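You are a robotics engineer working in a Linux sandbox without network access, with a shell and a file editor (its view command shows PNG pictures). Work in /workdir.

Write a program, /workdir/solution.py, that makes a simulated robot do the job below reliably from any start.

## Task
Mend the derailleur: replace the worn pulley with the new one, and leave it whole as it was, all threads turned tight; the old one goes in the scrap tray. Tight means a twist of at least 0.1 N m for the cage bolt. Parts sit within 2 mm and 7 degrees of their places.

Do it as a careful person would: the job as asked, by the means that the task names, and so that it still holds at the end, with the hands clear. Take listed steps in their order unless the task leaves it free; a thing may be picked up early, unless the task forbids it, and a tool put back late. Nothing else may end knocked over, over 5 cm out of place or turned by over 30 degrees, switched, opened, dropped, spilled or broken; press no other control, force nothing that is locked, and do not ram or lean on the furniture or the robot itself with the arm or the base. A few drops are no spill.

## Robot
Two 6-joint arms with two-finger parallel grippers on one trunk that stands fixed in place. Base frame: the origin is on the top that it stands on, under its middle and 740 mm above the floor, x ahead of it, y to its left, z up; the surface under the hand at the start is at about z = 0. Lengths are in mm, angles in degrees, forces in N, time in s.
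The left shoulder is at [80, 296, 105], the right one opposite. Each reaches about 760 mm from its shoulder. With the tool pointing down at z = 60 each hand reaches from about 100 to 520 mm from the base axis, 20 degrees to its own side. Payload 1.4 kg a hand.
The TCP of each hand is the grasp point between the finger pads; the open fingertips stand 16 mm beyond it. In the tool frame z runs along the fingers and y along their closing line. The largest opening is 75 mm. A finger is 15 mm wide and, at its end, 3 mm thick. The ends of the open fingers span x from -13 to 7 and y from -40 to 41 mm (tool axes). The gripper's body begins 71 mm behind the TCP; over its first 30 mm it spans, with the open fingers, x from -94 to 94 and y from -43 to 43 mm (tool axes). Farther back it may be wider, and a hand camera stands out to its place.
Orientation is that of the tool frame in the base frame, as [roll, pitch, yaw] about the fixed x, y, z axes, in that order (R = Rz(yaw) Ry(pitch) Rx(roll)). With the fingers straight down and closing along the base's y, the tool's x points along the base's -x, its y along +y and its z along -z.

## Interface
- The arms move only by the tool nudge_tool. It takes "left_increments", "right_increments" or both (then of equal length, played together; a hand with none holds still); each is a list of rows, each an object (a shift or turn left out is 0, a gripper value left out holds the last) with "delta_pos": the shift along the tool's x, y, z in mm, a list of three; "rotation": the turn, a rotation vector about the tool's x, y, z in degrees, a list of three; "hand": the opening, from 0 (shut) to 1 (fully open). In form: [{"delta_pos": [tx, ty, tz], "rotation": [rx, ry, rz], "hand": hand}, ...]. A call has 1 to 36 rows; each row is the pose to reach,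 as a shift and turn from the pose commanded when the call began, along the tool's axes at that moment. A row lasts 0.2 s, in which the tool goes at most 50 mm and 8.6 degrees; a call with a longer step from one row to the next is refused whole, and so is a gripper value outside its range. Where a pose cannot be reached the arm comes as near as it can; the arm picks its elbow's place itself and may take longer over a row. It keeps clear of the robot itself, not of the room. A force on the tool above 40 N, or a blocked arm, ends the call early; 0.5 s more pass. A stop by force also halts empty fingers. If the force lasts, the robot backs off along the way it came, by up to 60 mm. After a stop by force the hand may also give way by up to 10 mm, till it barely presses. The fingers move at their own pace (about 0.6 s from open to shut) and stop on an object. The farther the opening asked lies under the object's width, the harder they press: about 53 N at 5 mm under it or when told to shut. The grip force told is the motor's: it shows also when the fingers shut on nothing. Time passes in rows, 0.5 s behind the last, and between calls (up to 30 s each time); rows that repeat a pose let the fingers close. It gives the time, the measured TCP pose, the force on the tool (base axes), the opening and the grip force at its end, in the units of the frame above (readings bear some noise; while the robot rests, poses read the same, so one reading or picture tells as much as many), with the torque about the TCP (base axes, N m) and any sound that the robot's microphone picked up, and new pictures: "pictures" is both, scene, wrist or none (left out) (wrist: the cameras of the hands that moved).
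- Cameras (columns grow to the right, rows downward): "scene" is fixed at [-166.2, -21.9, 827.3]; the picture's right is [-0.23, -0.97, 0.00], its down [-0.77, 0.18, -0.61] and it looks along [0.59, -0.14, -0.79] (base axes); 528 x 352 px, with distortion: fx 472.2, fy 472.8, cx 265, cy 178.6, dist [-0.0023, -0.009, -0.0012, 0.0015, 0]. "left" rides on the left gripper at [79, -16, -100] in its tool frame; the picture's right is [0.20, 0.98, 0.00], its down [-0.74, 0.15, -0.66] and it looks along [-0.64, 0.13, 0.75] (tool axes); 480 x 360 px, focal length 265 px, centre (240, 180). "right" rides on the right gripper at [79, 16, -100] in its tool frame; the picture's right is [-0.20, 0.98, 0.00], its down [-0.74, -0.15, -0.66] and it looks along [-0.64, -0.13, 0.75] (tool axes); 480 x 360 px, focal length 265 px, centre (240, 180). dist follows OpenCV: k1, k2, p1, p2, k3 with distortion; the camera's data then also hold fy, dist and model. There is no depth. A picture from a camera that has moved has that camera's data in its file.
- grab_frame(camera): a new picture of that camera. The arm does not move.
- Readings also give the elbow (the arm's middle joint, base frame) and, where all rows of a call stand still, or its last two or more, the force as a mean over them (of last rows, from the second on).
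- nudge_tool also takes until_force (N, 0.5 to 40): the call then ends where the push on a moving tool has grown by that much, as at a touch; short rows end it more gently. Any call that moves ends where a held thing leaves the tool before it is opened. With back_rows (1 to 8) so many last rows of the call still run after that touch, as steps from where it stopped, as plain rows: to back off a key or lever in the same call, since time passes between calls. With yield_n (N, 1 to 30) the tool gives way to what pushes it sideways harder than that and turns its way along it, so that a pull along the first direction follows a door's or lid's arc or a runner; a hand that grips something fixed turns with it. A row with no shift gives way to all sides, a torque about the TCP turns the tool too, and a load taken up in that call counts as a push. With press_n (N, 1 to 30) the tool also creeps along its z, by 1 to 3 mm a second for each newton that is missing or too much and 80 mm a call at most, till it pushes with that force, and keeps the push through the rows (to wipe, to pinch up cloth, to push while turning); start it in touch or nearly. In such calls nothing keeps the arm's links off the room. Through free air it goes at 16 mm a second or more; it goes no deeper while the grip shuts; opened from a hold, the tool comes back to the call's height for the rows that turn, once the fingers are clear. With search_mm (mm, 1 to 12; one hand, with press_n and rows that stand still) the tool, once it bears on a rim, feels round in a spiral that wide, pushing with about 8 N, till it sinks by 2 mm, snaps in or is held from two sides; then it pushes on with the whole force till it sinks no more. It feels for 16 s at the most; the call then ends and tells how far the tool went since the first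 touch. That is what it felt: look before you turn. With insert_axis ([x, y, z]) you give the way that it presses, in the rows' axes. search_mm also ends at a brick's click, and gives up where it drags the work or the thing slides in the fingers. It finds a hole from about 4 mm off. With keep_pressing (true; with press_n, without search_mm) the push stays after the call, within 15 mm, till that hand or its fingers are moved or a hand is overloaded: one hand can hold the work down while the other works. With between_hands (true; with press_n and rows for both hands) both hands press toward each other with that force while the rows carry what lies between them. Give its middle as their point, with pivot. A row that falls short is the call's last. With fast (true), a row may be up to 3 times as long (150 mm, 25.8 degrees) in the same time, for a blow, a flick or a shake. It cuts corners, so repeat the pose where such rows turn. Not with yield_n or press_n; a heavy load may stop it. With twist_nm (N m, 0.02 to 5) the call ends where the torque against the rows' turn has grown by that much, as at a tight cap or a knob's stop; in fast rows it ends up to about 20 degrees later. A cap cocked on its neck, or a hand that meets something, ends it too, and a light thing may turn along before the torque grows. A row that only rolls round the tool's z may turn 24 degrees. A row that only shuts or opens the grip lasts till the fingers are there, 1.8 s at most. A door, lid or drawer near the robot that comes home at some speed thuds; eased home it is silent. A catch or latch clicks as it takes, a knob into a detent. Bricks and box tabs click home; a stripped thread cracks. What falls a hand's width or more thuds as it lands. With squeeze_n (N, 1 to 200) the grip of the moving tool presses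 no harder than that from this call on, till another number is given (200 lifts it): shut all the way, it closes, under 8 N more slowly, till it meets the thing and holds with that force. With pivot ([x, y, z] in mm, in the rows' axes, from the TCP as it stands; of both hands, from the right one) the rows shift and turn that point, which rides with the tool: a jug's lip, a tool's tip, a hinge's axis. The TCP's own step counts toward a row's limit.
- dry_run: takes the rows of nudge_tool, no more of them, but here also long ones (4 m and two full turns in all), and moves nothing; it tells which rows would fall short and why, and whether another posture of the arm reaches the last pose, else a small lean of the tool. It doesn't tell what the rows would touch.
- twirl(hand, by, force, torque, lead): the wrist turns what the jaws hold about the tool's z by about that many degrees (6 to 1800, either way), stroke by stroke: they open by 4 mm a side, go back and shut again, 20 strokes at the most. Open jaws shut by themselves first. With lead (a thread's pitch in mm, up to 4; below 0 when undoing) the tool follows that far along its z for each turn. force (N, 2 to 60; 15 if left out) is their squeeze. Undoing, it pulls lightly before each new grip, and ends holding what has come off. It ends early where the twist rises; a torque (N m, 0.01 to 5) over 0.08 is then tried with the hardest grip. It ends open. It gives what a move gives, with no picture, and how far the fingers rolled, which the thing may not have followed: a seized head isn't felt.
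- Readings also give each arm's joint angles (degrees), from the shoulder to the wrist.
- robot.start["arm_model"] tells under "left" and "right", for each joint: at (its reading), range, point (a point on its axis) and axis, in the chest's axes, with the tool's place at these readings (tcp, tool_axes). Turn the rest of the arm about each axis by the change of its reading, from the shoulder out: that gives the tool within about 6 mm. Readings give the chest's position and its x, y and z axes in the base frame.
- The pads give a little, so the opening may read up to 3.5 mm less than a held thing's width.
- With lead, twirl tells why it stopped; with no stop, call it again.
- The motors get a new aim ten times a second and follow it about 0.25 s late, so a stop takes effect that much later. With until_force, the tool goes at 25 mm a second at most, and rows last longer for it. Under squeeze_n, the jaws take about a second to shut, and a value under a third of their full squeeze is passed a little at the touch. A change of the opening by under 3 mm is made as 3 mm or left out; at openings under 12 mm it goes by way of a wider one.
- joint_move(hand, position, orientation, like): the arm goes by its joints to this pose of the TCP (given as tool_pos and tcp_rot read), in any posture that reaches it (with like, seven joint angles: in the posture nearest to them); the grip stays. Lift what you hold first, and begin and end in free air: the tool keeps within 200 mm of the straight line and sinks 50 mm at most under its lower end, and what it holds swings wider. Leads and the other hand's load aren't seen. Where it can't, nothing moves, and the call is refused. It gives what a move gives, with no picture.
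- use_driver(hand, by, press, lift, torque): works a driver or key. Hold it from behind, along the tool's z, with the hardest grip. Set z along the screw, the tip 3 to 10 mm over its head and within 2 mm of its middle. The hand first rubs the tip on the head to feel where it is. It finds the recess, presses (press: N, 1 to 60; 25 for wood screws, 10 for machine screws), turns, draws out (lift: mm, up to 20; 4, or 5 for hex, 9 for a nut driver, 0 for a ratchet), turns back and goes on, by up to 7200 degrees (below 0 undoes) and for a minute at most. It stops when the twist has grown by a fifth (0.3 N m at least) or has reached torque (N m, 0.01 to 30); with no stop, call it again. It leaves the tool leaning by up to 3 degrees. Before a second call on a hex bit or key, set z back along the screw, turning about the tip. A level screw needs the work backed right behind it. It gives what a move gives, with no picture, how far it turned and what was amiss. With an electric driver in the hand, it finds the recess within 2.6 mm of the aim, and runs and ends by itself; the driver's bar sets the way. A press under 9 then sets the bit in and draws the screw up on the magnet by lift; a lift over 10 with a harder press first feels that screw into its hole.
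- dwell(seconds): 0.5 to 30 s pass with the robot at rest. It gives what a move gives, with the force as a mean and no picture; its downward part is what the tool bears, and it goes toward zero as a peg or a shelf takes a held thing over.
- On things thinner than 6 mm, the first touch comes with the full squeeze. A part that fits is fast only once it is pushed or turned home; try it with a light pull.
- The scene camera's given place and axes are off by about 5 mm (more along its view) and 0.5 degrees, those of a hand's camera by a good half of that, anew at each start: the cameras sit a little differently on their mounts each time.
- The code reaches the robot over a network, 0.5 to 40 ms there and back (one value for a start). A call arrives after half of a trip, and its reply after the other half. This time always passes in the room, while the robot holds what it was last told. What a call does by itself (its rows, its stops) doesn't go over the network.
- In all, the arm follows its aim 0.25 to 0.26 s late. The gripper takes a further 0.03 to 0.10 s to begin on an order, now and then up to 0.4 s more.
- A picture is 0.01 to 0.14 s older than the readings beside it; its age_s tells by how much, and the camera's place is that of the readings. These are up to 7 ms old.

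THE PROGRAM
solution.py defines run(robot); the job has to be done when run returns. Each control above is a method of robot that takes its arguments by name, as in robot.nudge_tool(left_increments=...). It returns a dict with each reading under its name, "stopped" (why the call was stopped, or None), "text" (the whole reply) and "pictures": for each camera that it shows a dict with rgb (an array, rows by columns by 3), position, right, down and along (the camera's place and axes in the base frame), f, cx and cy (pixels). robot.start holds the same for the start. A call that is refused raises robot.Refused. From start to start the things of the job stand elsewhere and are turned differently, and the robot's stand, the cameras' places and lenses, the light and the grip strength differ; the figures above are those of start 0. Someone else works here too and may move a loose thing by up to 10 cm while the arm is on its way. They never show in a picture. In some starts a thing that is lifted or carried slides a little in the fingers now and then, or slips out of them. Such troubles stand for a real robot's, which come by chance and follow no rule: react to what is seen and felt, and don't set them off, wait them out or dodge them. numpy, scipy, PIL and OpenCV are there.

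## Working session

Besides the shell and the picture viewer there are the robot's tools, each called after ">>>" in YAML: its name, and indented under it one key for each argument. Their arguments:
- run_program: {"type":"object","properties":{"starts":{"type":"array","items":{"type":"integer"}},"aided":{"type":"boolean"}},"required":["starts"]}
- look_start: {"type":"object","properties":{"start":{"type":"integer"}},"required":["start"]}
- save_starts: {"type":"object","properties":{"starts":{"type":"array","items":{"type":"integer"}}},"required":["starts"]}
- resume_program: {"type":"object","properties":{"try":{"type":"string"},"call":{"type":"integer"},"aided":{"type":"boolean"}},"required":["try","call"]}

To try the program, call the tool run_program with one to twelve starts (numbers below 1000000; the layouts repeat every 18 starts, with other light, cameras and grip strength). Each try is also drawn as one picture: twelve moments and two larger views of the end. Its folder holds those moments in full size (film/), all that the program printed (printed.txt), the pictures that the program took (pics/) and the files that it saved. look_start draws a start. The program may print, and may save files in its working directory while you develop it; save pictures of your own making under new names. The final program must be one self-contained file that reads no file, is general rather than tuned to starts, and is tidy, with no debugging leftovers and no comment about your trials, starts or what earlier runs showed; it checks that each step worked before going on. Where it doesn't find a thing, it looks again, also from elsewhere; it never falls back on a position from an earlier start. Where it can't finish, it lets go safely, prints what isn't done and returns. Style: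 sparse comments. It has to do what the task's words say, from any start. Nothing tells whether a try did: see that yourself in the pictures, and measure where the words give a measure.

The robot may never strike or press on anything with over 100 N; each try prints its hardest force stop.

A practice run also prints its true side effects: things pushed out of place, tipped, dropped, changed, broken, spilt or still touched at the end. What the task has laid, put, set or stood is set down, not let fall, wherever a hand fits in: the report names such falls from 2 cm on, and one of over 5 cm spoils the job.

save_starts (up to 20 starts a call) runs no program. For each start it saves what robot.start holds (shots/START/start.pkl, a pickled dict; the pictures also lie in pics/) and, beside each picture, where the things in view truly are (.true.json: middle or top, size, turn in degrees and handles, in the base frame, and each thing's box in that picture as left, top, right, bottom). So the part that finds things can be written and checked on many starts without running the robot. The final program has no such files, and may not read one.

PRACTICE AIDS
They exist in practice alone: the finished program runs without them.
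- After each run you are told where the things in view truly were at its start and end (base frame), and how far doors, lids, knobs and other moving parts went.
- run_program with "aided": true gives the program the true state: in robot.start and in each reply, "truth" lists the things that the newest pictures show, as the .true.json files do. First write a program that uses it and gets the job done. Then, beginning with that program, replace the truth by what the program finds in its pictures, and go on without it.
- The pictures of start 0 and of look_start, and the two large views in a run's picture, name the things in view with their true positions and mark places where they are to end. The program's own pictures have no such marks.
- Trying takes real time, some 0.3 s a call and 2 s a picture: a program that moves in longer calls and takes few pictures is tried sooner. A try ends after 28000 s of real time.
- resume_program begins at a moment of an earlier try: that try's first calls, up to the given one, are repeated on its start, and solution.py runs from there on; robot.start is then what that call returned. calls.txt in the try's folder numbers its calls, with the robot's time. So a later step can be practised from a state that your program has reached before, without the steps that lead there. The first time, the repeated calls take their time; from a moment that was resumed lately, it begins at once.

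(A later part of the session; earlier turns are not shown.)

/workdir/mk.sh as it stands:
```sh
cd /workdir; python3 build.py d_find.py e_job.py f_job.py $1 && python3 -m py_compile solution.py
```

```bash
cd /workdir && cat src/f_job.py | sed -n 1,330p
```

```text
# ---------------------------------------------------------------- the job

DISC_Z, HUB_Z = 6.65, 10.65
PITCH, THREAD = 0.8, 5.0
TIGHT, ENOUGH, AMPLE = 0.1, 0.125, 0.17
TRIES = 7


def hub_grip(pulley, yaw, lean):
    """The fingers astride the hub with their lowest corner on the disc."""
    side = np.sign(lean)
    corner = [-side * min(6.2, 4 / np.tan(np.radians(2 * abs(lean) + 0.1))), 0, DISC_Z]
    return pulley @ Pose(R=spin(yaw)) @ Pose(corner, turn([0, -lean, 0]) @ down(0)) @ Pose([-6.2 * side, 0, 0])


def bore_hook(pulley, yaw, lean, roll):
    """The shut fingers with their lowest corner at the mouth of the bore."""
    R = spin(yaw) @ turn([0, -lean, 0]) @ down(0) @ spin(roll)
    corner = min((R @ [x, y, 0] for x in (-6.2, 6.2) for y in (-2.6, 2.6)), key=lambda point: point[2])
    return pulley @ Pose(HUB_Z * UP - corner, R)


class Pulley:
    width, opening, radius, foot = 21.8, 36, 35, 0.0
    turns = 0, -TOOTH / 3, TOOTH / 3
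    clear, poised, caught, engaged, wobble, stir = 17, 17, 8.7, 2.5, 5, 0

    def __init__(self, name, edges, colour, fill, tilt):
        self.name, self.edges, self.colour, self.fill, self.tilt, self.pose = name, edges, colour, fill, tilt, None

    def grips(self):
        return [(hub_grip(self.pose, yaw, lean), 5 * (lean != 0) + abs(lean) / 4)
                for yaw in range(0, 360, 10) for lean in (0, 8, 15, 20, 25, 30, 35, 39, -15, -30)]

    def hooks(self):
        return [(bore_hook(self.pose, yaw, lean, roll), lean / 8 + abs(roll) / 15)
                for yaw in range(0, 360, 10) for lean in (38, 44, 50, 55) for roll in (-70, -45, 45, 70)]

    def find(self, picture, table, leaflet):
        tilts = [np.zeros(3)] + [spin(way) @ [self.tilt, 0, 0] for way in range(0, 360, 60)]
        guesses = [spot @ Pose(R=turn(tilt) @ spin(k * TOOTH / 4)) @ Pose([0, 0, -DISC_Z])
                   for z in (12, PULLEY_Z + 8) for spot in table.spots([picture], self.colour, leaflet, z, self.fill)
                   if np.linalg.norm(spot.p - picture.camera.p) < 350 for tilt in tilts for k in range(4)]
        return fit_part(picture, self.edges, guesses, ([6, 6, 8], [0.4 * self.tilt] * 2, 5), 8, 27, 0.72)

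    def in_hand(self, picture, held, mount):
        play = np.array([1, 0.5, 1, 1.5, 2, 3])
        slid = [Pose(R=turn([0, angle, 0])) @ pose for angle in (0, -12, 12) for pose in spun(held, self.turns)]
        return (fit_part(picture, self.edges, [held], play, 2, 15, 0.7, mount)
                or fit_part(picture, self.edges, slid, 3 * play, 10, 15, 0.55, mount))


class Plate:
    name, edges, pose, seat = 'cage plate', PLATE, None, None
    width, opening, radius, foot = 4.0, 14, 52, 3.0
    clear, poised, caught, engaged, wobble, stir = 11, 5.5, 0.7, 4, 0, 2.2

    def grips(self):
        return [(self.pose @ Pose(R=down(yaw)), yaw / 6) for yaw in (0, 180)]

    def hooks(self):
        return []

    def find(self, picture, table, leaflet):
        guesses = [self.pose] + [max(spun(guess, (0, 180)), key=lambda pose: pose.R[:, 0] @ self.pose.R[:, 0])
                                 for z in (8, PLATE_Z) for guess in plate_candidates(picture, z)]
        return fit_part(picture, PLATE, guesses, ([4, 4, 6], [4, 4, 3]), 10, 30)

    def in_hand(self, picture, held, mount):
        return fit_part(picture, PLATE, [held], [1, 0.4, 0.5, 0.7, 0.8, 0.5], 2, 12, 0.45, mount)


class Job(Bench):
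    def __init__(self, robot):
        super().__init__(robot)
        self.new = Pulley('new pulley', NEW, Table.red, 0.15, 25)
        self.worn = Pulley('worn pulley', WORN, Table.dark, 0.4, 12)
        self.plate = Plate()
        self.heights, self.scrapped = {0: 0.0, SPAN: 0.0}, False

    def steps(self):
        return [('finding the parts', self.find_parts),
                ('undoing the first cage bolt', lambda: self.undo(0)),
                ('undoing the second cage bolt', lambda: self.undo(SPAN)),
                ('taking the cage plate off', self.remove_plate),
                ('scrapping the worn pulley', self.scrap_worn),
                ('fitting the new pulley', self.fit_new),
                ('putting the cage plate back', self.return_plate),
                ('running the second cage bolt in', lambda: self.run_in(SPAN)),
                ('running the first cage bolt in', lambda: self.run_in(0)),
                ('tightening the first cage bolt', lambda: self.tighten(0)),
                ('tightening the second cage bolt', lambda: self.tighten(SPAN))]

    def attempt(self, step):
        """Runs a step till it works; each step takes things up as it finds them."""
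        for k in range(TRIES):
            try:
                if k:
                    self.get_clear()
                step()
                return True
            except (Trouble, self.arm.robot.Refused) as trouble:
                print(f'Setback: {trouble}.')
        return False

    def get_clear(self):
        if not self.arm.load:
            self.arm.fingers(max(self.arm.width, 21))
        self.leave()

    def withdraw(self):
        if self.arm.load:
            self.lay_aside()
        self.leave()
        self.arm.travel(self.outlook(-45, 230, 150), 40)

    def find_parts(self):
        self.calibrate_camera()
        self.find_derailleur()
        self.calibrate_arm()
        pictures = self.survey()
        more = self.views(MORE_VIEWS)
        while not (spots := self.table.spots(pictures, Table.red, self.leaflet, 12)):
            pictures = [next(more, None)]
            if pictures == [None]:
                raise Trouble("the new pulley wasn't found")
        self.new.pose = spots[0].raised(-DISC_Z)

    # ------------------------------------------------------------ picking up and laying down

    def sight(self, part, picture):
        pose = part.find(picture, self.table, self.leaflet)
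        if pose:
            part.pose = level(pose) if pose.tilt < 5 else pose
        return bool(pose)

    def search(self, part):
        """Tells whether the part was measured, rather than only glimpsed by its colour."""
        pictures = []
        for picture in self.views_around(part.pose):
            self.bare |= self.table.grid.around(part.pose.p, 45) & (self.table.surface([picture]) > 0)
            if self.sight(part, picture):
                return True
            pictures.append(picture)
        spots = self.table.spots(pictures, Table.red, self.leaflet, 12) if part is self.new else []
        if not spots:
            raise Trouble(f"the {part.name} wasn't found")
        part.pose = spots[0].raised(-DISC_Z)
        return False

    def approach(self, part):
        """Measures from close by how a part lies, and gives the way to the best grip on it."""
        measured = False
        for _ in range(4):
            way = self.plan(part.grips(), part.opening) or self.plan(part.hooks(), part.opening)
            if way:
                self.go_to_perch(way, 60)
                measured |= self.sight(part, self.picture())
                if measured and (way := self.plan(part.grips(), part.opening)):
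                    return way
            measured = False if measured and self.rake(part) else self.search(part)
        raise Trouble(f"the hand can't get at the {part.name}")

    def drags(self, start):
        """Shifts over bare table that bring a pulley nearer or more into the open, the best first."""
        grid = self.table.grid

        def awkward(shift):
            place = start + shift
            return max(520, np.linalg.norm(place - self.arm.chain.foot)) - 2 * min(60, self.gap(place[None], 0))

        for shift in sorted((reach * spin(way)[:, 0] for reach in (40, 70, 100) for way in range(0, 360, 15)), key=awkward):
            lane = (off_line(grid.xy, start[:2], (start + shift)[:2]) < 32) & ~grid.around(start, 36)
            if awkward(shift) < awkward(0) - 15 and (lane & ~self.bare).sum() < 6:
                yield shift

    def rake(self, part):
        """Drags a part that no grip can get at, and tells whether there was a way to."""
        arm = self.arm
        hooks = [(hook, cost) for hook, cost in part.hooks() if arm.room(hook) > 2]
        for shift in self.drags(part.pose.p):
            if way := self.plan(hooks, part.opening, (0, shift / 2, shift)):
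                pressed = self.close_in(part, way, part.opening, 0).raised(-12)
                arm.move(pressed, pace=2, touching=True)
                arm.move(pressed.shifted(shift), pace=4, touching=True)
                part.pose = part.pose.shifted(shift)
                arm.move(arm.pose.raised(25), pace=5, touching=True)
                return True
        return False

    def close_in(self, part, way, first_width, last_width):
        """Follows a part in pictures till the hand is just over it, and gives the way's end as it then is."""
        arm, grip = self.arm, part.pose.inverse() @ way[-1]
        self.go_to_perch(way, first_width)
        for back, sigma in ((45, 4), (12, 2), (5, 1)):
            goal = part.pose @ grip
            if arm.room(goal) < -4:
                raise Trouble(f'the {part.name} lies farther out than it seemed')
            stage = self.backed(goal, back) if back > 20 else goal.shifted(part.pose.R[:, 2] * back)
            arm.move(stage, first_width if back > 20 else last_width, pace=15)
            arm.settle(stage, 0.8 if back > 20 else 0.5, 3)
            picture = self.picture()
            seen = fit_part(picture, part.edges, [part.pose], ([sigma] * 5, 3), 3 * sigma, 18, 0.45)
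            hidden = self.concealed(part.pose(part.edges.points), picture.camera.p, picture.cover)
            if seen is None and hidden < 0.3 and back > 5:
                raise Trouble(f"the {part.name} isn't where it was")
            part.pose = seen or part.pose
        return part.pose @ grip

    def take(self, part):
        self.grip_and_lift(part, self.close_in(part, self.approach(part), 60, part.opening))
        self.draw_out()
        self.leave()

    def draw_out(self):
        """Moves a load that lay under the cage sideways till it can be raised."""
        arm = self.arm
        load, hand = (arm.pose @ arm.held)(arm.load.edges.points), arm.pose(hand_points(arm.width))
        if self.gap(load, 0) > 1:
            return
        for shift in (reach * spin(way)[:, 0] for reach in range(6, 70, 6) for way in range(0, 360, 30)):
            if self.gap(np.vstack([load, hand]) + shift, 0) > 3:
                return arm.move(arm.pose.shifted(shift + 8 * UP), pace=6)

    def grip_and_lift(self, part, goal):
        """The tips feel for the part's face before they shut."""
        arm, normal = self.arm, part.pose.R[:, 2]
        arm.settle(goal.shifted(3 * normal), 0.6, 3)
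        arm.move(goal.shifted(-4 * normal), pace=2, touching=True)
        arm.shift(2.5 * normal, touching=True)
        arm.fingers(0, squeeze_n=40)
        if abs(arm.width - part.width) > 0.9 + 0.08 * part.width:
            arm.fingers(part.opening)
            raise Trouble(f"the {part.name} wasn't gripped well")
        arm.load, arm.held = part, goal.inverse() @ part.pose
        arm.shift(22 * normal, pace=2, touching=True)
        self.picture(fresh_grip=True)

    def release(self):
        self.arm.fingers(self.arm.unload().opening)

    def way_down(self, spot):
        arm = self.arm
        places = spun(Pose(spot.raised(arm.load.foot).p, level(arm.pose @ arm.held).R), range(0, 360, 15))
        options = [(place @ arm.held.inverse(), abs(wrap(15 * k)) / 90) for k, place in enumerate(places)]
        way = self.plan(options, arm.load.opening)
        if way is None:
            raise Trouble(f'there is no room to lay the {arm.load.name} down')
        return way

    def set_down(self, way):
        arm, goal = self.arm, way[-1]
        self.go_to_perch(way)
        arm.move(way[2], pace=12)
        arm.move(goal.raised(10), pace=8)
        arm.move(goal.raised(-5), pace=2, touching=True)
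        self.release()
        arm.shift(UP * 16, pace=4)

    def lay_aside(self, spot=None):
        part = self.arm.load
        self.set_down(self.way_down(spot or self.free_spot(self.frame(POST.p), part.radius)))
        part.pose = level(part.pose)

    def put_on(self, seat):
        """Lowers the load onto its seat, wiggling it off any rim, and lets go once it has engaged."""
        arm, part = self.arm, self.arm.load

        def over(height):
            return (seat() @ arm.held.inverse()).raised(height)

        arm.travel(over(0).at_height(HIGH))
        self.look(8)
        for height in (part.clear + 2, part.clear):
            self.servo(over(height))
        arm.settle(over(part.clear), 0.4)
        arm.settle(over(part.poised), 0.4, pace=1.5)
        if part.stir:
            # Circling herds the bolts that hang in the plate into their bores.
            for way in range(0, 420, 60):
                arm.move(over(part.poised).shifted(spin(way) @ [part.stir, 0, 0]), touching=True)
            arm.settle(over(part.poised - 1), 0.4)
        for reach in (3, 4, 2.5, 5):
            arm.move(over(part.caught - 3), pace=1.5, touching=True)
            height = arm.pose.p[2] - over(0).p[2]
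            if height < part.caught:
                break
            arm.wiggle(over(height), reach, part.wobble)
        arm.move(over(-3), pace=1.5, touching=True)
        if arm.pose.p[2] - over(0).p[2] > part.engaged:
            arm.move(over(part.clear + 6), pace=2, touching=True)
            raise Trouble(f"the {part.name} didn't go home")
        self.release()
        arm.shift(UP * 22, pace=5)

    # ------------------------------------------------------------ the pulleys

    def scrap_worn(self):
        arm, worn = self.arm, self.worn
        if not worn.pose:
            self.pull_worn()
        elif not arm.load:
            self.search(worn)
            if self.scrapped and self.in_tray(worn.pose):
                return
            self.take(worn)
        way = self.way_to_tray()
        self.set_down(way)
        self.scrapped = True
        arm.move(way[2], 60)
        seen = fit_part(self.picture(), WORN, spun(worn.pose, worn.turns), ([3] * 3, [3, 3, 6]), 8, share=0.5)
        if not (seen and self.in_tray(seen)):
            raise Trouble('the worn pulley is not seen in the tray')

    def pull_worn(self):
        pose = self.frame @ POST @ Pose(R=spin(180))
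        goal = hub_grip(pose, self.outward() - 200, 0)
        self.leave()
        self.arm.travel(goal.at_height(HIGH), self.worn.opening)
        self.look(8)
        for height in (14, 5):
            self.servo(goal.raised(height))
        self.worn.pose, self.on_post = pose, None
        self.grip_and_lift(self.worn, goal)

    def in_tray(self, pose):
        return self.tray and (abs(self.tray.inverse()(pose.p)) < [62, 42, 14]).all()
```

```bash
cd /workdir && cat src/f_job.py | sed -n 330,600p
```

```text
    def way_to_tray(self):
        more = self.views_around(self.tray or self.frame)
        for _ in range(len(ALL_VIEWS)):
            if self.tray is None:
                self.leave()
                self.tray = self.table.tray([next(more)])
                continue
            way = self.way_down(self.tray.raised(4))
            self.go_to_perch(way)
            before, self.tray = self.tray, self.table.tray([self.picture()])
            if self.tray and np.linalg.norm(self.tray.p - before.p) < 12:
                return way
        raise Trouble("the scrap tray wasn't found")

    def fit_new(self):
        """A pulley that can't be gripped square where it lies is first laid down nearby."""
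        arm, new, post = self.arm, self.new, self.frame(POST.p)
        self.on_post = None
        if not arm.load:
            self.take(new)
        if arm.held.tilt > 7:
            self.lay_aside()
            self.take(new)
        if arm.held.tilt > 7:
            raise Trouble('the new pulley sits askew in the fingers')
        arm.travel(self.at(SPAN, 0, HIGH, self.outward()))
        self.put_on(lambda: Pose(post, level(arm.pose @ arm.held).R))
        self.on_post = NEW[:0]
        arm.fingers(60)
        seen = fit_part(self.look(), NEW, [Pose(post, level(new.pose).R)], ([2] * 3, [3, 3, 6]), 4)
        if seen is None or np.linalg.norm(seen.p - post) > 2.5:
            raise Trouble('the new pulley is not seen home on its post')
        self.on_post = NEW[NEW.name == 'new'].placed(Pose(POST.p, level(self.frame.inverse() @ seen).R))

    # ------------------------------------------------------------ the plate

    def near_seat(self):
        return bool(np.linalg.norm((self.plate.pose.p - self.frame(PLATE_SEAT.p)) / [6, 6, 25]) < 1)

    def remove_plate(self):
        """Lays the plate, with the loose bolts in it, off to the side of where the pulleys will be carried."""
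        arm, plate = self.arm, self.plate
        if not (self.plate_on or arm.load):
            self.search(plate)
            self.plate_on = self.near_seat()
        side = min(heading(pose.p - arm.chain.foot) for pose in (self.frame @ POST, self.new.pose)) - 25
        spot = self.free_spot(self.outlook(side, 280, 0).p, plate.radius)
        if self.plate_on:
            self.lift_plate()
        elif not arm.load:
            self.take(plate)
        self.lay_aside(spot)
        self.bare &= ~self.table.grid.around(plate.pose.p, plate.radius)

    def lift_plate(self):
        arm, plate = self.arm, self.plate
        plate.seat = max(spun(self.frame @ PLATE_SEAT, (0, 180)), key=lambda pose: arm.room(pose @ Pose(R=down(0))))
        goal = plate.seat @ Pose(R=down(0))
        self.leave()
        arm.travel(goal.at_height(HIGH), plate.opening)
        self.look(8)
        self.servo(goal.raised(13))
        plate.pose, self.plate_on = plate.seat, False
        self.grip_and_lift(plate, goal)
        if arm.pose.p[2] < goal.p[2] + 2 * THREAD:
            arm.move(goal, pace=2, touching=True)
            self.release()
            self.plate_on = True
            for x in (0, SPAN):
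                self.undo(x)
            raise Trouble('the cage plate was still held by a bolt')

    def plate_seat(self):
        if self.slid:
            raise Trouble('the cage plate has slid in the fingers')
        return max(spun(self.plate.seat, (0, 180)), key=lambda pose: self.arm.room(pose @ self.arm.held.inverse()) > 3)

    def return_plate(self):
        arm, plate = self.arm, self.plate
        if arm.load:
            self.lay_aside()
        elif self.near_seat() and not self.plate_on:
            self.search(plate)
            self.plate_on = self.near_seat()
        if self.plate_on:
            self.lift_plate()
        else:
            self.take(plate)
        self.put_on(self.plate_seat)
        self.plate_on = True
        for x in (0, SPAN):
            if not self.find_bolt(x, self.wrist_range(x)[1]):
                raise Trouble("a cage bolt doesn't stand in its bore")
            arm.move(arm.pose.at_height(PLATE_Z - 7), pace=2, touching=True)
            if not -2.2 < arm.pose.p[2] - PLATE_Z < 1.6:
                raise Trouble("an end of the cage plate isn't felt on its seat")

    # ------------------------------------------------------------ the bolts

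    def wrist(self):
        out = self.outward()
        return out + wrap(heading(-self.frame.R.T @ self.arm.pose.R[:, 0]) - out)

    def wrist_range(self, x):
        out = self.outward()
        sides = [np.arange(out + 130 * way, out, -4 * way) for way in (-1, 1)]
        return [next(yaw for yaw in side if self.arm.room(self.at(x, 0, 80, yaw)) > 8) for side in sides]

    def gauge(self, picture, x, expected):
        """Brings up to date how far a bolt's flange stands over the plate, and tells whether it is seen upright."""
        view, found = picture.camera.inverse() @ self.frame, []
        for guess in (0, 2, 4, 6, 8):
            fit = Fit(lambda d: [(picture, FLANGE, view @ Pose(d + [x, 0, PLATE_Z + guess]), ())],
                      spread(0.1, 0.1, 2), 0, (2, 1.5, 1.5))
            found.append((fit.count(), guess + fit.x[2]))
        count, height = max(found)
        expected = np.clip(expected, 0, THREAD)
        self.heights[x] = (expected + height) / 2 if count >= 14 else expected
        return count >= 14

    def come_to_bolt(self, x, yaw):
        self.leave()
        self.arm.travel(self.at(x, 0, HIGH, yaw), 21)
        self.look(8)
        return self.gauge(self.servo(self.at(x, 0, 88, yaw)), x, self.heights[x])

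    def find_bolt(self, x, yaw):
        """Ends over a bolt at yaw; where it isn't seen upright, it is first looked at from another side."""
        if self.come_to_bolt(x, yaw):
            return True
        return self.come_to_bolt(x, self.outward()) | self.come_to_bolt(x, yaw)

    def grip_flange(self, x, yaw):
        """The hand then bears down a little, lest it lift a loose bolt out."""
        arm = self.arm
        goal = self.at(x, 0, PLATE_Z + max(1.3, self.heights[x] - 0.5), yaw)
        arm.move(goal)
        arm.settle(goal, 1.0, 3)
        arm.fingers(0, squeeze_n=30)
        arm.go(arm.as_read(goal).raised(-3), touching=True)

    def grip_head(self, x, yaw):
        """Grips the hexagon just over the flange and across its flats, both found by feel."""
        arm, flange = self.arm, PLATE_Z + max(0, self.heights[x])
        height, turns, inward = 2.4, 0, np.sign(self.outward() - yaw)
        for _ in range(8):
            goal = self.at(x, 0, flange + height, yaw + 20 * inward * turns)
            arm.move(goal, 16)
            arm.settle(goal, 0.6, 4)
            arm.fingers(0, squeeze_n=15)
            width = arm.width
            arm.fingers(16)
            if width > 9:
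                height = min(4.5, height + 0.6)
            elif width < 4:
                height -= 0.6
            elif width > 7.1 and turns < 3:
                turns += 1
            else:
                arm.fingers(0, squeeze_n=200)
                if 4 < arm.width < 9:
                    arm.go(arm.as_read(goal).raised(-2), touching=True)
                    return
                arm.fingers(16)
        raise Trouble("a cage bolt's head wasn't gripped")

    def screw_to(self, yaw, **options):
        angle = yaw - self.wrist()
        self.arm.roll(angle, PITCH * angle / 360, touching=True, **options)

    def turn_back(self, x, yaw):
        """Lets go of a bolt, rolls back to yaw and looks at it."""
        arm, now = self.arm, self.wrist()
        arm.fingers(21)
        arm.move(self.at(x, 0, PLATE_Z + self.heights[x] + 8, now))
        arm.roll(yaw - now)
        return self.gauge(self.look(), x, self.heights[x] + PITCH * (now - yaw) / 360) or self.find_bolt(x, yaw)

    def undo(self, x):
        """Turns a bolt out till it stands loose in its bore."""
        low, high = self.wrist_range(x)
        left = THREAD + 0.5 - self.heights[x]
        upright = self.find_bolt(x, low)
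        for stroke in range(24):
            if left < 0.1 or not upright and left < 1.2:
                return
            if not upright:
                raise Trouble("a cage bolt isn't seen")
            if self.heights[x] < 0.5 or stroke == 0 and left > THREAD - 0.5:
                self.grip_head(x, low)
                self.screw_to(high, pace=8)
            else:
                self.grip_flange(x, low)
                self.screw_to(min(high, low + 360 * left / PITCH))
            if self.arm.width > 4:
                left -= PITCH * (self.wrist() - low) / 360
            upright = self.turn_back(x, low)
            if self.heights[x] < THREAD - 1:
                left = max(left, THREAD + 0.5 - self.heights[x])
        raise Trouble("a cage bolt won't come undone")

    def run_in(self, x):
        """Turns a bolt down by its flange till it is about a turn short of its seat."""
        low, high = self.wrist_range(x)
        if not self.find_bolt(x, high):
            self.undo(SPAN - x)
            self.return_plate()
            self.find_bolt(x, high)
        for _ in range(18):
            if self.heights[x] < 1.4:
                return
            self.grip_flange(x, high)
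            self.screw_to(low)
            if not self.turn_back(x, high):
                raise Trouble("a cage bolt isn't seen upright")
        raise Trouble("a cage bolt won't run down")

    def twist(self, count):
        """Turns clockwise in small steps and yields the torque against that, as a running mean."""
        readings = []
        for _ in range(count):
            self.arm.roll(-2, pace=1, touching=True)
            readings.append(self.arm.reply['right_wrist_torque'][2])
            if len(readings) >= 4:
                yield np.mean(readings[-4:])

    def peak_twist(self, idle, angle):
        """Turns on till the bolt holds well, the fingers begin to ride over its corners, or it proves to run free."""
        peak, resisted = 0, self.arm.reply['stopped']
        for k, torque in enumerate(self.twist(int(angle / 2))):
            peak = max(peak, torque - idle)
            rides_over = peak > ENOUGH and torque - idle < peak - 0.03
            runs_free = k > 3 and peak < TIGHT / 2 and not resisted
            if peak > AMPLE or rides_over or runs_free:
                break
        return peak

    def tighten(self, x):
        """Turns a bolt home by its head, till the wrist feels that it is tight."""
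        low, high = self.wrist_range(x)
        self.run_in(x)
        idle = np.mean(list(self.twist(8)))
        for _ in range(10):
            self.grip_head(x, high)
            self.screw_to(low + 62, pace=8, twist_nm=0.07)
            peak = self.peak_twist(idle, min(90, self.wrist() - low))
            self.turn_back(x, high)
            if peak > ENOUGH and self.heights[x] < 0.8:
                print(f'A cage bolt holds a twist of {peak:.2f} N m.')
                return
        if peak < TIGHT / 2 or self.heights[x] > 0.8:
            raise Trouble("a cage bolt won't go home")
        print(f'Not certain: a cage bolt was only felt to hold {peak:.2f} N m.')


def run(robot):
    job = Job(robot)
    steps = job.steps()
    while steps and job.attempt(steps[0][1]):
        steps.pop(0)
    if steps:
        print('Not done: ' + ', '.join(name for name, _ in steps) + '.')
        job.attempt(job.get_clear)
    job.attempt(job.withdraw)
```

```bash
cd /workdir && cat src/c_arm.py src/z_dev.py
```

```text
# ---------------------------------------------------------------- the arm

def strides(way, pace):
    return max(np.linalg.norm(way[:3]) / pace, np.linalg.norm(way[3:]) / 7.5)


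class Chain:
    JOINTS = [0, 1, 3, 4, 5, 6]
    STRETCHED = 36.0

    def __init__(self, start):
        model, chest = start['arm_model']['right'], np.array(start['chest position'])
        self.at, self.limits, points, axes = (np.array(model[key], float)[self.JOINTS]
                                              for key in ('at', 'range', 'point', 'axis'))
        self.points, self.axes = points + chest, axes / np.linalg.norm(axes, axis=1, keepdims=True)
        tool = Rotation.from_matrix(np.array(model['tool_axes']).T).as_matrix()
        self.tip = Pose(model['tcp'] + chest, tool) @ Pose([0, 0, TIP])
        self.foot = self.points[0] * [1, 1, 0]

    def forward(self, q):
        """The fingertips' pose and its slopes by the joint angles."""
        link, joints = Pose(), []
        for point, axis, angle in zip(self.points, self.axes, q - self.at):
            joints.append((link(point), link.R @ axis))
            R = cv2.Rodrigues(axis * np.radians(angle))[0]
            link = link @ Pose(point - R @ point, R)
        tip = link @ self.tip
        points, axes = (np.array(column) for column in zip(*joints))
        return tip, np.hstack([np.radians(np.cross(axes, tip.p - points)), axes]).T

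    def solve(self, goal):
        """Joint angles for a pose, and by how many degrees they keep clear of their ends."""
        base = heading(goal.p - self.foot)
        q = np.array([base, 25, 80, 65, 90, wrap(base - heading(-goal.R[:, 0]))])
        for _ in range(25):
            tip, slopes = self.forward(q)
            miss = goal.minus(tip)
            if abs(miss).max() < 0.05:
                ends = np.minimum(q - self.limits[:, 0], self.limits[:, 1] - q)
                return q, min(ends.min(), q[2] - self.STRETCHED)
            step = np.linalg.solve(slopes.T @ slopes + 1e-3 * np.eye(6), slopes.T @ miss)
            q = q + step / max(1, abs(step).max() / 15)
        return q, -90.0

    def sweep(self, start, goal, n):
        """Poses on the way on which the joints turn evenly."""
        return [self.forward(q)[0] for q in np.linspace(self.solve(start)[0], self.solve(goal)[0], n + 1)[1:]]


class Arm:
    """The right arm. Poses are those of the fingertips' middle; what the motors read is corrected by
    offsets that are learnt from pictures of the derailleur."""
    SLACK = np.array([0.13, 0.06, 0.06, 0.08, 0.1, 0.12])
    SOFT = 0.4
    FRICTION = np.array([0.12, 0.27, 0.27, 0.11, 0.17, 0.17])

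    def __init__(self, robot):
        self.robot, self.reply = robot, robot.start
        self.chain = Chain(robot.start)
        self.mount = Pose(CAMERA_POS - [0, 0, TIP], CAMERA_ROT)
        self.offsets = np.zeros(18)
        self.doubt = spread([0.5, 0.7, 0.7, 1.2, 1.2, 1.5], [10, 10, 5], [1, 1, 4], [1.2] * 3, [0.7] * 3)
        self.slack = np.zeros(6)
        self.aim = self.reading
        self.load = self.held = None

    @property
    def reading(self):
        R = Rotation.from_euler('xyz', self.reply['right_tcp_rot'], degrees=True).as_matrix()
        return Pose(self.reply['right_tool_pos'], R) @ Pose([0, 0, TIP])

    @property
    def joints(self):
        return np.array(self.reply['right_joint angles'])[Chain.JOINTS]

    @property
    def width(self):
        return float(self.reply['right_width'])

    @property
    def pose(self):
        return self.reading.plus(self.sensitivity(self.joints) @ self.offsets + self.slack)

    def sensitivity(self, q):
        tip, slopes = self.chain.forward(q)
        lever = np.radians(np.cross(np.eye(3), tip.p - self.chain.foot - [300, 0, 80])).T
        none = np.zeros((3, 3))
        return np.hstack([slopes, np.block([[np.eye(3), lever, tip.R, none], [none, np.eye(3), none, tip.R]])])

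    def slack_spread(self):
        slopes = self.chain.forward(self.joints)[1] * self.SLACK
        return slopes @ slopes.T + spread([0.12] * 3, [0.05] * 3)

    def uncertainty(self):
        A = self.sensitivity(self.joints)
        return A @ self.doubt @ A.T + self.slack_spread()

    def learn(self, pose, covariance):
        A = self.sensitivity(self.joints)
        gain = self.doubt @ A.T @ np.linalg.inv(A @ self.doubt @ A.T + self.slack_spread() + covariance)
        self.offsets = self.offsets + gain @ (pose.minus(self.reading) - A @ self.offsets)
        self.doubt = self.doubt - gain @ A @ self.doubt + 1e-4 * np.eye(18)

    def believe(self, pose):
        self.slack = pose.minus(self.reading) - self.sensitivity(self.joints) @ self.offsets

    def uncorrected(self, pose):
        return pose.plus(-self.sensitivity(self.chain.solve(pose)[0]) @ self.offsets)

    def as_read(self, goal):
        return self.reading.plus(self.uncorrected(goal).minus(self.uncorrected(self.pose)))

    def room(self, goal):
        return self.chain.solve(self.uncorrected(goal))[1]

    def picture(self):
        picture = Picture(self.robot.grab_frame(camera='right')['pictures']['right'], self.width)
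        picture.camera = self.pose @ self.mount
        picture.block_fingers(self.mount)
        return picture

    def play(self, aims, widths=None, touching=False, **options):
        """Sends commanded poses, one a row, and keeps track of where the command ends."""
        back = Pose([0, 0, -TIP])
        origin, rows = (self.aim @ back).inverse(), []
        for aim, width in zip(aims, np.broadcast_to(widths, len(aims))):
            step = origin @ aim @ back
            rows.append({'delta_pos': step.p.tolist(), 'rotation': turn_vector(step.R).tolist()})
            if width is not None:
                rows[-1]['hand'] = float(np.clip(width / OPEN, 0, 1))
        self.reply = self.robot.nudge_tool(right_increments=rows, **options)
        if self.reply['stopped']:
            aims = [self.reading]
        elif self.cut_short:
            way = [pose for a, b in zip([self.aim] + aims, aims) for pose in line(a, b, 8)]
            aims = [min(way, key=lambda pose: np.linalg.norm(pose.minus(self.reading)))]
        self.aim = aims[-1]
        if not touching:
            self.lag = np.clip(self.lag, -1.3 * self.FRICTION, 1.3 * self.FRICTION)
        if self.load and self.width < 0.6 * self.load.width:
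            raise Trouble(f'the {self.unload().name} slipped out of the fingers')
        if self.reply['stopped'] and not touching:
            raise Trouble('the hand met something on its way')

    def unload(self):
        part, self.load = self.load, None
        part.pose = self.pose @ self.held
        return part

    @property
    def cut_short(self):
        return bool(self.reply['stopped']) or 'out of reach' in self.reply['text']

    @property
    def lag(self):
        """How far each joint trails its command."""
        return np.linalg.solve(self.chain.forward(self.joints)[1], self.aim.minus(self.reading))

    @lag.setter
    def lag(self, lag):
        self.aim = self.reading.plus(self.chain.forward(self.joints)[1] @ lag)

    def go(self, aim, width=None, pace=25.0, hold=0, **options):
        n = int(strides(aim.minus(self.aim), pace)) + 1
        self.play(line(self.aim, aim, min(n, 36 - hold)) + [aim] * hold, width, **options)

    def shift(self, by, width=None, **options):
        self.go(self.aim.shifted(by), width, **options)

    def move(self, goal, width=None, touching=False, **options):
        """A straight move that leads each joint by its friction."""
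        if np.abs(goal.minus(self.pose)).max() > 12:
            self.slack = np.zeros(6)
        aim = self.as_read(goal)
        slopes = self.chain.forward(self.chain.solve(aim)[0])[1]
        travel = np.linalg.solve(slopes, aim.minus(self.reading))
        share = np.clip(abs(travel) / self.SOFT, 0, 1)
        lead = share * self.FRICTION * np.sign(travel) + (1 - share) * np.clip(self.lag, -self.FRICTION, self.FRICTION)
        self.go(aim.plus(slopes @ lead), width, touching=touching, **options)
        if not touching and not self.cut_short:
            self.lag += np.where(abs(travel) > 0.6, 0.6, 0) * (lead - self.lag)

    def travel(self, goal, width=None):
        """A move through free air."""
        self.slack = np.zeros(6)
        pace, width = (15, None) if self.load else (25, width)
        end = self.as_read(goal)
        way = [self.aim] + self.chain.sweep(self.aim, end, 8)
        n = int(8 * max(strides(q.minus(p), pace) for p, q in zip(way, way[1:]))) + 1
        aims = self.chain.sweep(self.aim, end, n)
        for k in range(0, n, 36):
            self.play(aims[k:k + 36], width)

    def settle(self, goal, within=0.5, tries=6, pace=25.0):
        for _ in range(tries):
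            miss = goal.minus(self.pose)
            if np.linalg.norm(miss[:3] * [1, 1, 0.7]) < within and np.linalg.norm(miss[3:]) < 0.8:
                return
            self.move(goal, pace=pace)

    def fingers(self, width, **options):
        self.play([self.aim] * 3, width, touching=True, **options)

    def roll(self, angle, rise=0.0, pace=20.0, **options):
        """Turns about the fingers' axis, anticlockwise as seen from above."""
        start, n = self.pose, min(35, int(abs(angle) / pace) + 1)
        zero, aims = self.uncorrected(start).p, []
        for share in np.arange(1, n + 1) / n:
            turned = Pose(R=spin(-angle * share))
            shift = self.uncorrected((start @ turned).raised(rise * share)).p - zero
            aims.append((self.aim @ turned).shifted(shift))
        self.play(aims + aims[-1:], **options)

    def wiggle(self, goal, reach, lean):
        """Circles about a pose while bearing down, twisting to and fro and leaning the way it goes."""
        aim, aims = self.as_read(goal).raised(-4), []
        for k in range(36):
            swell = min(1, (k + 1) / 4, (35 - k) / 8)
            way = swell * spin(30 * k + 100 * reach)[:, 0]
            aims.append(aim.plus(np.r_[reach * way, lean * np.cross(UP, way) + UP * 2.5 * swell * np.sin(1.4 * k)]))
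        self.play(aims, touching=True)


# ---- development wrapper
import pickle, sys, types, io, traceback, time as _time
np.set_printoptions(suppress=True, precision=2, linewidth=200)
CONFIG = {}
exec(open('/workdir/config.py').read(), CONFIG)
_mod = sys.modules['sol'] = types.ModuleType('sol')
for _c in (Pose, Edges, Grid, Table, Chain, Arm, Job, Bench, Picture, Pulley, Plate):
    _c.__module__ = 'sol'; setattr(_mod, _c.__name__, _c)
Table.red.__module__ = Table.dark.__module__ = 'sol'
LOG = open('trace.txt', 'w'); PICS = []; STATE = dict(calls=0, job=None, truth=None)
def say(*a): print(*a, file=LOG, flush=True)
def where():
    j = STATE['job']; p = j.arm.pose if j.frame is None else j.frame.inverse() @ j.arm.pose
    yaw = heading(-p.R[:, 0]); return np.r_[p.p, turn_vector(p.R @ down(yaw).T)[:2], yaw].round(1)
class Spy:
    def __init__(self, robot): self.robot = robot; self.start = robot.start; self.Refused = robot.Refused
    def nudge_tool(self, **k):
        STATE['calls'] += 1; return self.robot.nudge_tool(**k)
    def dwell(self, **k):
        STATE['calls'] += 1; return self.robot.dwell(**k)
    def grab_frame(self, **k):
        STATE['calls'] += 1; r = self.robot.grab_frame(**k); STATE['truth'] = r.get('truth'); return r
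def callers(): return '<'.join(f.name for f in traceback.extract_stack()[-3:-10:-1] if not f.name.startswith(('_', '<', 'run', 'attempt', 'go', 'exec')) or f.name == 'run_in')
_play = Arm.play
def _play2(self, aims, widths=None, touching=False, **o):
    try: _play(self, aims, widths, touching, **o)
    finally: _tell(self, aims)
def _tell(self, aims):
    r = self.reply
    extra = [l for l in r['text'].split('\n') if l.strip() and not l.strip().startswith(("left_", "right_", "chest", "time_s", "right joints", "stopped", "left joints", "stops so far"))]
    say(STATE['calls'], f"{r['time_s']:.0f}s", callers(), len(aims), where(), 'F', r['right_contact_force'], 'Mz', r['right_wrist_torque'][2], 'w', r['right_width'], 'g', r['right_finger_force'], r['stopped'] or '', extra or '')
Arm.play = _play2
_picture = Arm.picture
def _picture2(self):
    p = _picture(self); PICS.append(dict(call=STATE['calls'], pic=p, who=callers(), truth=STATE['truth'])); j = STATE['job']
    say(STATE['calls'], 'picture', len(PICS) - 1, callers())
    for t in STATE['truth'] or []:
        if 'centre' in t and any(n in t['name'] for n in ('pulley', 'bolt', 'plate')):
            key = (t['name'], tuple(t['centre']), t['yaw'], t['tilt'])
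            if key not in STATE.setdefault('told', set()):
                STATE['told'].add(key); g = STATE.get('guide')
                if t['name'] == 'guide pulley' and g is None: STATE['guide'] = g = Pose([*t['centre'][:2], 0], spin(-45))
                say('      truth', t['name'], g.inverse()(t['centre']).round(1) if g else t['centre'], t['yaw'], t['tilt'])
    return p
Arm.picture = _picture2
_init = Fit.__init__
def _init2(self, *a, **k): _init(self, *a, **k); STATE.setdefault('fits', []).append(self)
Fit.__init__ = _init2
def watch(owner, name, tell):
    f = owner[name] if isinstance(owner, dict) else getattr(owner, name)
    def _g(*a, **k):
        STATE['fits'] = []; r = f(*a, **k); fits = STATE['fits']; best = max(fits, key=lambda f: f.count()) if fits else None
        say('     ', name, *(('n', best.count(), round(best.share(), 2)) if best else ()), *tell(r, best, *a)); return r
    owner.__setitem__(name, _g) if isinstance(owner, dict) else setattr(owner, name, _g)
def told(p):
    if p is None: return ('None',)
    d = STATE['job'].frame.inverse() @ p; return d.p.round(1), 'axis', np.degrees(np.arcsin(d.R[:2, 2])).round(1), 'yaw', round(heading(d.R[:, 0]), 1)
watch(Bench, 'look', lambda r, f, *a: ('corr', f.x.round(1), 'at', where()))
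watch(Job, 'gauge', lambda r, f, j, p, x, e: ('expected', round(e, 2), 'now', round(j.heights[x], 2)))
watch(globals(), 'fit_part', lambda r, f, *a: (a[1].name[0], *(told(r) if len(a) < 8 or r is None else ('in hand', r.p.round(1), 'axis', np.degrees(np.arcsin(r.R[:2, 2])).round(1), round(heading(r.R[:, 0]), 1)))))
watch(Bench, 'plan', lambda r, f, *a: told(r and r[-1] @ Pose(R=down(0))))
watch(Bench, 'free_spot', lambda r, f, *a: told(r))
watch(Table, 'tray', lambda r, f, *a: told(r))
watch(Table, 'leaflet', lambda r, f, *a: told(r))
watch(Table, 'spots', lambda r, f, *a: [told(p)[0] for p in r])
_print = print
def print(*a, **k):
    _print(*a, **k)
    if 'file' not in k: say('PRINT', *a)
def run(robot):
    spy = Spy(robot); first = 0
    if CONFIG.get('states') and robot.start['time_s'] > 0.5:
        options = [pickle.load(open('/workdir/runs/' + s, 'rb')) for s in CONFIG['states']]
        first, STATE['calls'], STATE['guide'], job = min(options, key=lambda o: abs(o[3].arm.reply['time_s'] - robot.start['time_s']) + np.abs(np.subtract(o[3].arm.reply['right_tool_pos'], robot.start['right_tool_pos'])).sum()); job.arm.robot = spy
    else: job = Job(spy)
    STATE['job'] = job; steps = job.steps(); t0 = _time.time()
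    try:
        for k, (name, step) in enumerate(steps):
            if k < first or k in CONFIG.get('skip', ()): continue
            if k > CONFIG.get('last', 99): break
            job.arm.robot = None; keep = job.arm.reply; job.arm.reply = {a: b for a, b in keep.items() if a not in ('pictures', 'truth')}
            pickle.dump((k, STATE['calls'], STATE.get('guide'), job), open(f'step{k}.pkl', 'wb')); job.arm.robot = spy
            say('=====', k, name, 'after call', STATE['calls'], round(_time.time() - t0))
            if not job.attempt(lambda: CONFIG.get('instead', {}).get(k, lambda job, g: step())(job, globals())): raise Trouble('gave up')
        print('ran through')
    except Exception as e:
        print('FAILED in', name, 'call', STATE['calls'], repr(e)[:200]); say(traceback.format_exc())
    try: job.attempt(job.withdraw)
    finally:
        say('=====', 'end', STATE['calls'], round(_time.time() - t0))
        pickle.dump(dict(frame=job.frame and (job.frame.p, job.frame.R), mount=(job.arm.mount.p, job.arm.mount.R), pics=[dict(call=e['call'], who=e['who'], truth=e['truth'], rgb=e['pic'].rgb, cam=(e['pic'].camera.p, e['pic'].camera.R), width=e['pic'].width) for e in PICS]), open('pics.pkl', 'wb'))
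```

```bash
cd /workdir && sh mk.sh z_dev.py && cat tr.sh
```

```text
# usage: tr.sh run step [until] [filter]
for T in runs/$1*/trace.txt; do echo "## $T"; sed -n "/===== $2 /,/===== ${3:-end} /p" $T | grep -vE "settle|truth (cage|guide|worn)| picture |travel<|leave<|look n|withdraw|^ *(File|~|\^|CONFIG)" | grep -E "${4:-.}" | sed 's/go<move<//; s/<take_new//; s/<pick / /; s/Mz [-0-9.]* //; s/  */ /g; s/\[ /[/g' | cut -c1-170; done
```

>>> run_program:
  starts: [11,12,47,48]
  aided: true

```text
start 11: the program ran to its end; ended at 329 s after 199 calls; force stops 0; side effects: none; picture: runs/086_start11/film.png
truly, at the start (base frame, mm): guide pulley middle [377.0, -238.0, 67.0], turned -45.0 degrees; new pulley middle [647.0, -302.0, 5.0], turned -53.0 degrees; cage plate middle [402.0, -263.0, 80.0], turned -45.0 degrees; cage bolt middle [376.0, -238.0, 75.0], turned -45.0 degrees; cage bolt middle [427.0, -288.0, 75.0], turned -45.0 degrees; worn pulley middle [427.0, -289.0, 67.0], turned -45.0 degrees; scrap tray top [260.0, -65.0, 4.0], turned -45.0 degrees; derailleur parts board middle [592.0, -471.0, 26.0], turned -21.0 degrees; scrap tray middle [260.0, -65.0, 13.0], turned -45.0 degrees; hex driver middle [672.0, -459.0, 84.0], turned -21.0 degrees; derailleur leaflet middle [564.0, 9.0, 133.0], turned -51.0 degrees
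truly, at the end (base frame, mm): guide pulley middle [377.0, -238.0, 67.0], turned -45.0 degrees; new pulley middle [364.0, -332.0, 5.0], turned -10.0 degrees; cage plate middle [402.0, -263.0, 80.0], turned -45.0 degrees; worn pulley middle [427.0, -289.0, 67.0], turned -45.0 degrees; scrap tray top [260.0, -65.0, 4.0], turned -45.0 degrees; scrap tray middle [260.0, -65.0, 13.0], turned -45.0 degrees; derailleur leaflet middle [564.0, 9.0, 133.0], turned -51.0 degrees; derailleur parts board middle [592.0, -471.0, 26.0], turned -21.0 degrees
pushed 0 100 55
taken at [ 618. -323.    2.] 31 109
Setback: the new pulley isn't where it was.
no push 40 100
pushed -25 100 157
taken at [ 627. -314.    2.] 30 186
Setback: there is no room to lay the new pulley down.
Setback: there is no room to lay the new pulley down.
Setback: there is no room to lay the new pulley down.
Setback: there is no room to lay the new pulley down.
Setback: there is no room to lay the new pulley down.
Setback: there is no room to lay the new pulley down.
FAILED in fitting the new pulley call 186 Trouble('gave up')

start 12: the program ran to its end; ended at 508 s after 325 calls; force stops 0; side effects: none; picture: runs/086_start12/film.png
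truly, at the start (base frame, mm): guide pulley middle [341.0, -203.0, 67.0], turned -45.0 degrees; new pulley middle [647.0, -268.0, 5.0], turned -127.0 degrees; cage plate middle [366.0, -228.0, 80.0], turned -45.0 degrees; cage bolt middle [392.0, -253.0, 75.0], turned -45.0 degrees; worn pulley middle [392.0, -254.0, 67.0], turned -45.0 degrees; scrap tray top [225.0, -30.0, 4.0], turned -45.0 degrees; derailleur parts board middle [556.0, -418.0, 26.0], turned -65.0 degrees; scrap tray middle [225.0, -30.0, 13.0], turned -45.0 degrees; derailleur leaflet middle [567.0, 35.0, 133.0], turned -44.0 degrees
truly, at the end (base frame, mm): guide pulley middle [341.0, -203.0, 67.0], turned -45.0 degrees; new pulley middle [650.0, -268.0, 5.0], turned -106.0 degrees; cage plate middle [366.0, -228.0, 80.0], turned -45.0 degrees; worn pulley middle [392.0, -254.0, 67.0], turned -45.0 degrees; scrap tray top [225.0, -30.0, 4.0], turned -45.0 degrees; scrap tray middle [225.0, -30.0, 13.0], turned -45.0 degrees; derailleur leaflet middle [567.0, 35.0, 133.0], turned -44.0 degrees; derailleur parts board middle [556.0, -418.0, 26.0], turned -65.0 degrees; hex driver middle [621.0, -465.0, 84.0], turned -65.0 degrees
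no push 0 100
pushed 40 100 58
taken at [ 696. -240.    2.] 39 115
pushed -25 100 151
taken at [ 709. -274.    3.] 39 181
pushed 60 100 219
taken at [ 688. -227.    4.] 35 249
pushed 20 85 287
taken at [ 690. -256.    3.] 35 314
ran through

start 47: the program ran to its end; ended at 176 s after 119 calls; force stops 0; side effects: none; picture: runs/086_start47/film.png
truly, at the start (base frame, mm): guide pulley middle [377.0, -238.0, 67.0], turned -45.0 degrees; new pulley middle [647.0, -302.0, 5.0], turned -53.0 degrees; cage plate middle [402.0, -263.0, 80.0], turned -45.0 degrees; cage bolt middle [376.0, -238.0, 75.0], turned -45.0 degrees; cage bolt middle [427.0, -288.0, 75.0], turned -45.0 degrees; worn pulley middle [427.0, -289.0, 67.0], turned -45.0 degrees; scrap tray top [260.0, -65.0, 4.0], turned -45.0 degrees; derailleur parts board middle [592.0, -471.0, 26.0], turned -21.0 degrees; scrap tray middle [260.0, -65.0, 13.0], turned -45.0 degrees; derailleur leaflet middle [564.0, 9.0, 133.0], turned -51.0 degrees
truly, at the end (base frame, mm): guide pulley middle [377.0, -238.0, 67.0], turned -45.0 degrees; new pulley middle [403.0, -360.0, 5.0], turned 10.0 degrees; cage plate middle [402.0, -263.0, 80.0], turned -45.0 degrees; cage bolt middle [376.0, -238.0, 75.0], turned -45.0 degrees; worn pulley middle [427.0, -289.0, 67.0], turned -45.0 degrees; scrap tray top [260.0, -65.0, 4.0], turned -45.0 degrees; scrap tray middle [260.0, -65.0, 13.0], turned -45.0 degrees; derailleur leaflet middle [569.0, 12.0, 133.0], turned -50.0 degrees; derailleur parts board middle [592.0, -471.0, 26.0], turned -21.0 degrees
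pushed 0 100 52
taken at [ 590. -298.    2.] 20 106
Setback: there is no room to lay the new pulley down.
Setback: there is no room to lay the new pulley down.
Setback: there is no room to lay the new pulley down.
Setback: there is no room to lay the new pulley down.
Setback: there is no room to lay the new pulley down.
Setback: there is no room to lay the new pulley down.
Setback: there is no room to lay the new pulley down.
FAILED in fitting the new pulley call 106 Trouble('gave up')

start 48: the program ran to its end; ended at 606 s after 377 calls; force stops 0; side effects: none; picture: runs/086_start48/film.png
truly, at the start (base frame, mm): guide pulley middle [341.0, -203.0, 67.0], turned -45.0 degrees; new pulley middle [647.0, -268.0, 5.0], turned -127.0 degrees; cage plate middle [366.0, -228.0, 80.0], turned -45.0 degrees; cage bolt middle [392.0, -253.0, 75.0], turned -45.0 degrees; worn pulley middle [392.0, -254.0, 67.0], turned -45.0 degrees; scrap tray top [225.0, -30.0, 4.0], turned -45.0 degrees; derailleur parts board middle [556.0, -418.0, 26.0], turned -65.0 degrees; hex driver middle [621.0, -465.0, 84.0], turned -65.0 degrees; scrap tray middle [225.0, -30.0, 13.0], turned -45.0 degrees; derailleur leaflet middle [567.0, 35.0, 133.0], turned -44.0 degrees
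truly, at the end (base frame, mm): guide pulley middle [341.0, -203.0, 67.0], turned -45.0 degrees; new pulley middle [651.0, -268.0, 5.0], turned -110.0 degrees; cage plate middle [366.0, -228.0, 80.0], turned -45.0 degrees; worn pulley middle [392.0, -254.0, 67.0], turned -45.0 degrees; scrap tray top [225.0, -30.0, 4.0], turned -45.0 degrees; scrap tray middle [225.0, -30.0, 13.0], turned -45.0 degrees; derailleur parts board middle [556.0, -418.0, 26.0], turned -65.0 degrees; derailleur leaflet middle [567.0, 35.0, 133.0], turned -44.0 degrees; hex driver middle [621.0, -465.0, 84.0], turned -65.0 degrees
pushed 0 100 57
taken at [ 695. -260.    2.] 38 88
pushed 40 100 124
Setback: the new pulley isn't where it was.
taken at [ 710. -278.    4.] 39 167
pushed -25 100 205
taken at [ 705. -272.    2.] 39 236
pushed 60 100 271
taken at [ 679. -244.    1.] 35 301
pushed 20 85 336
taken at [ 711. -250.    3.] 39 366
ran through
```

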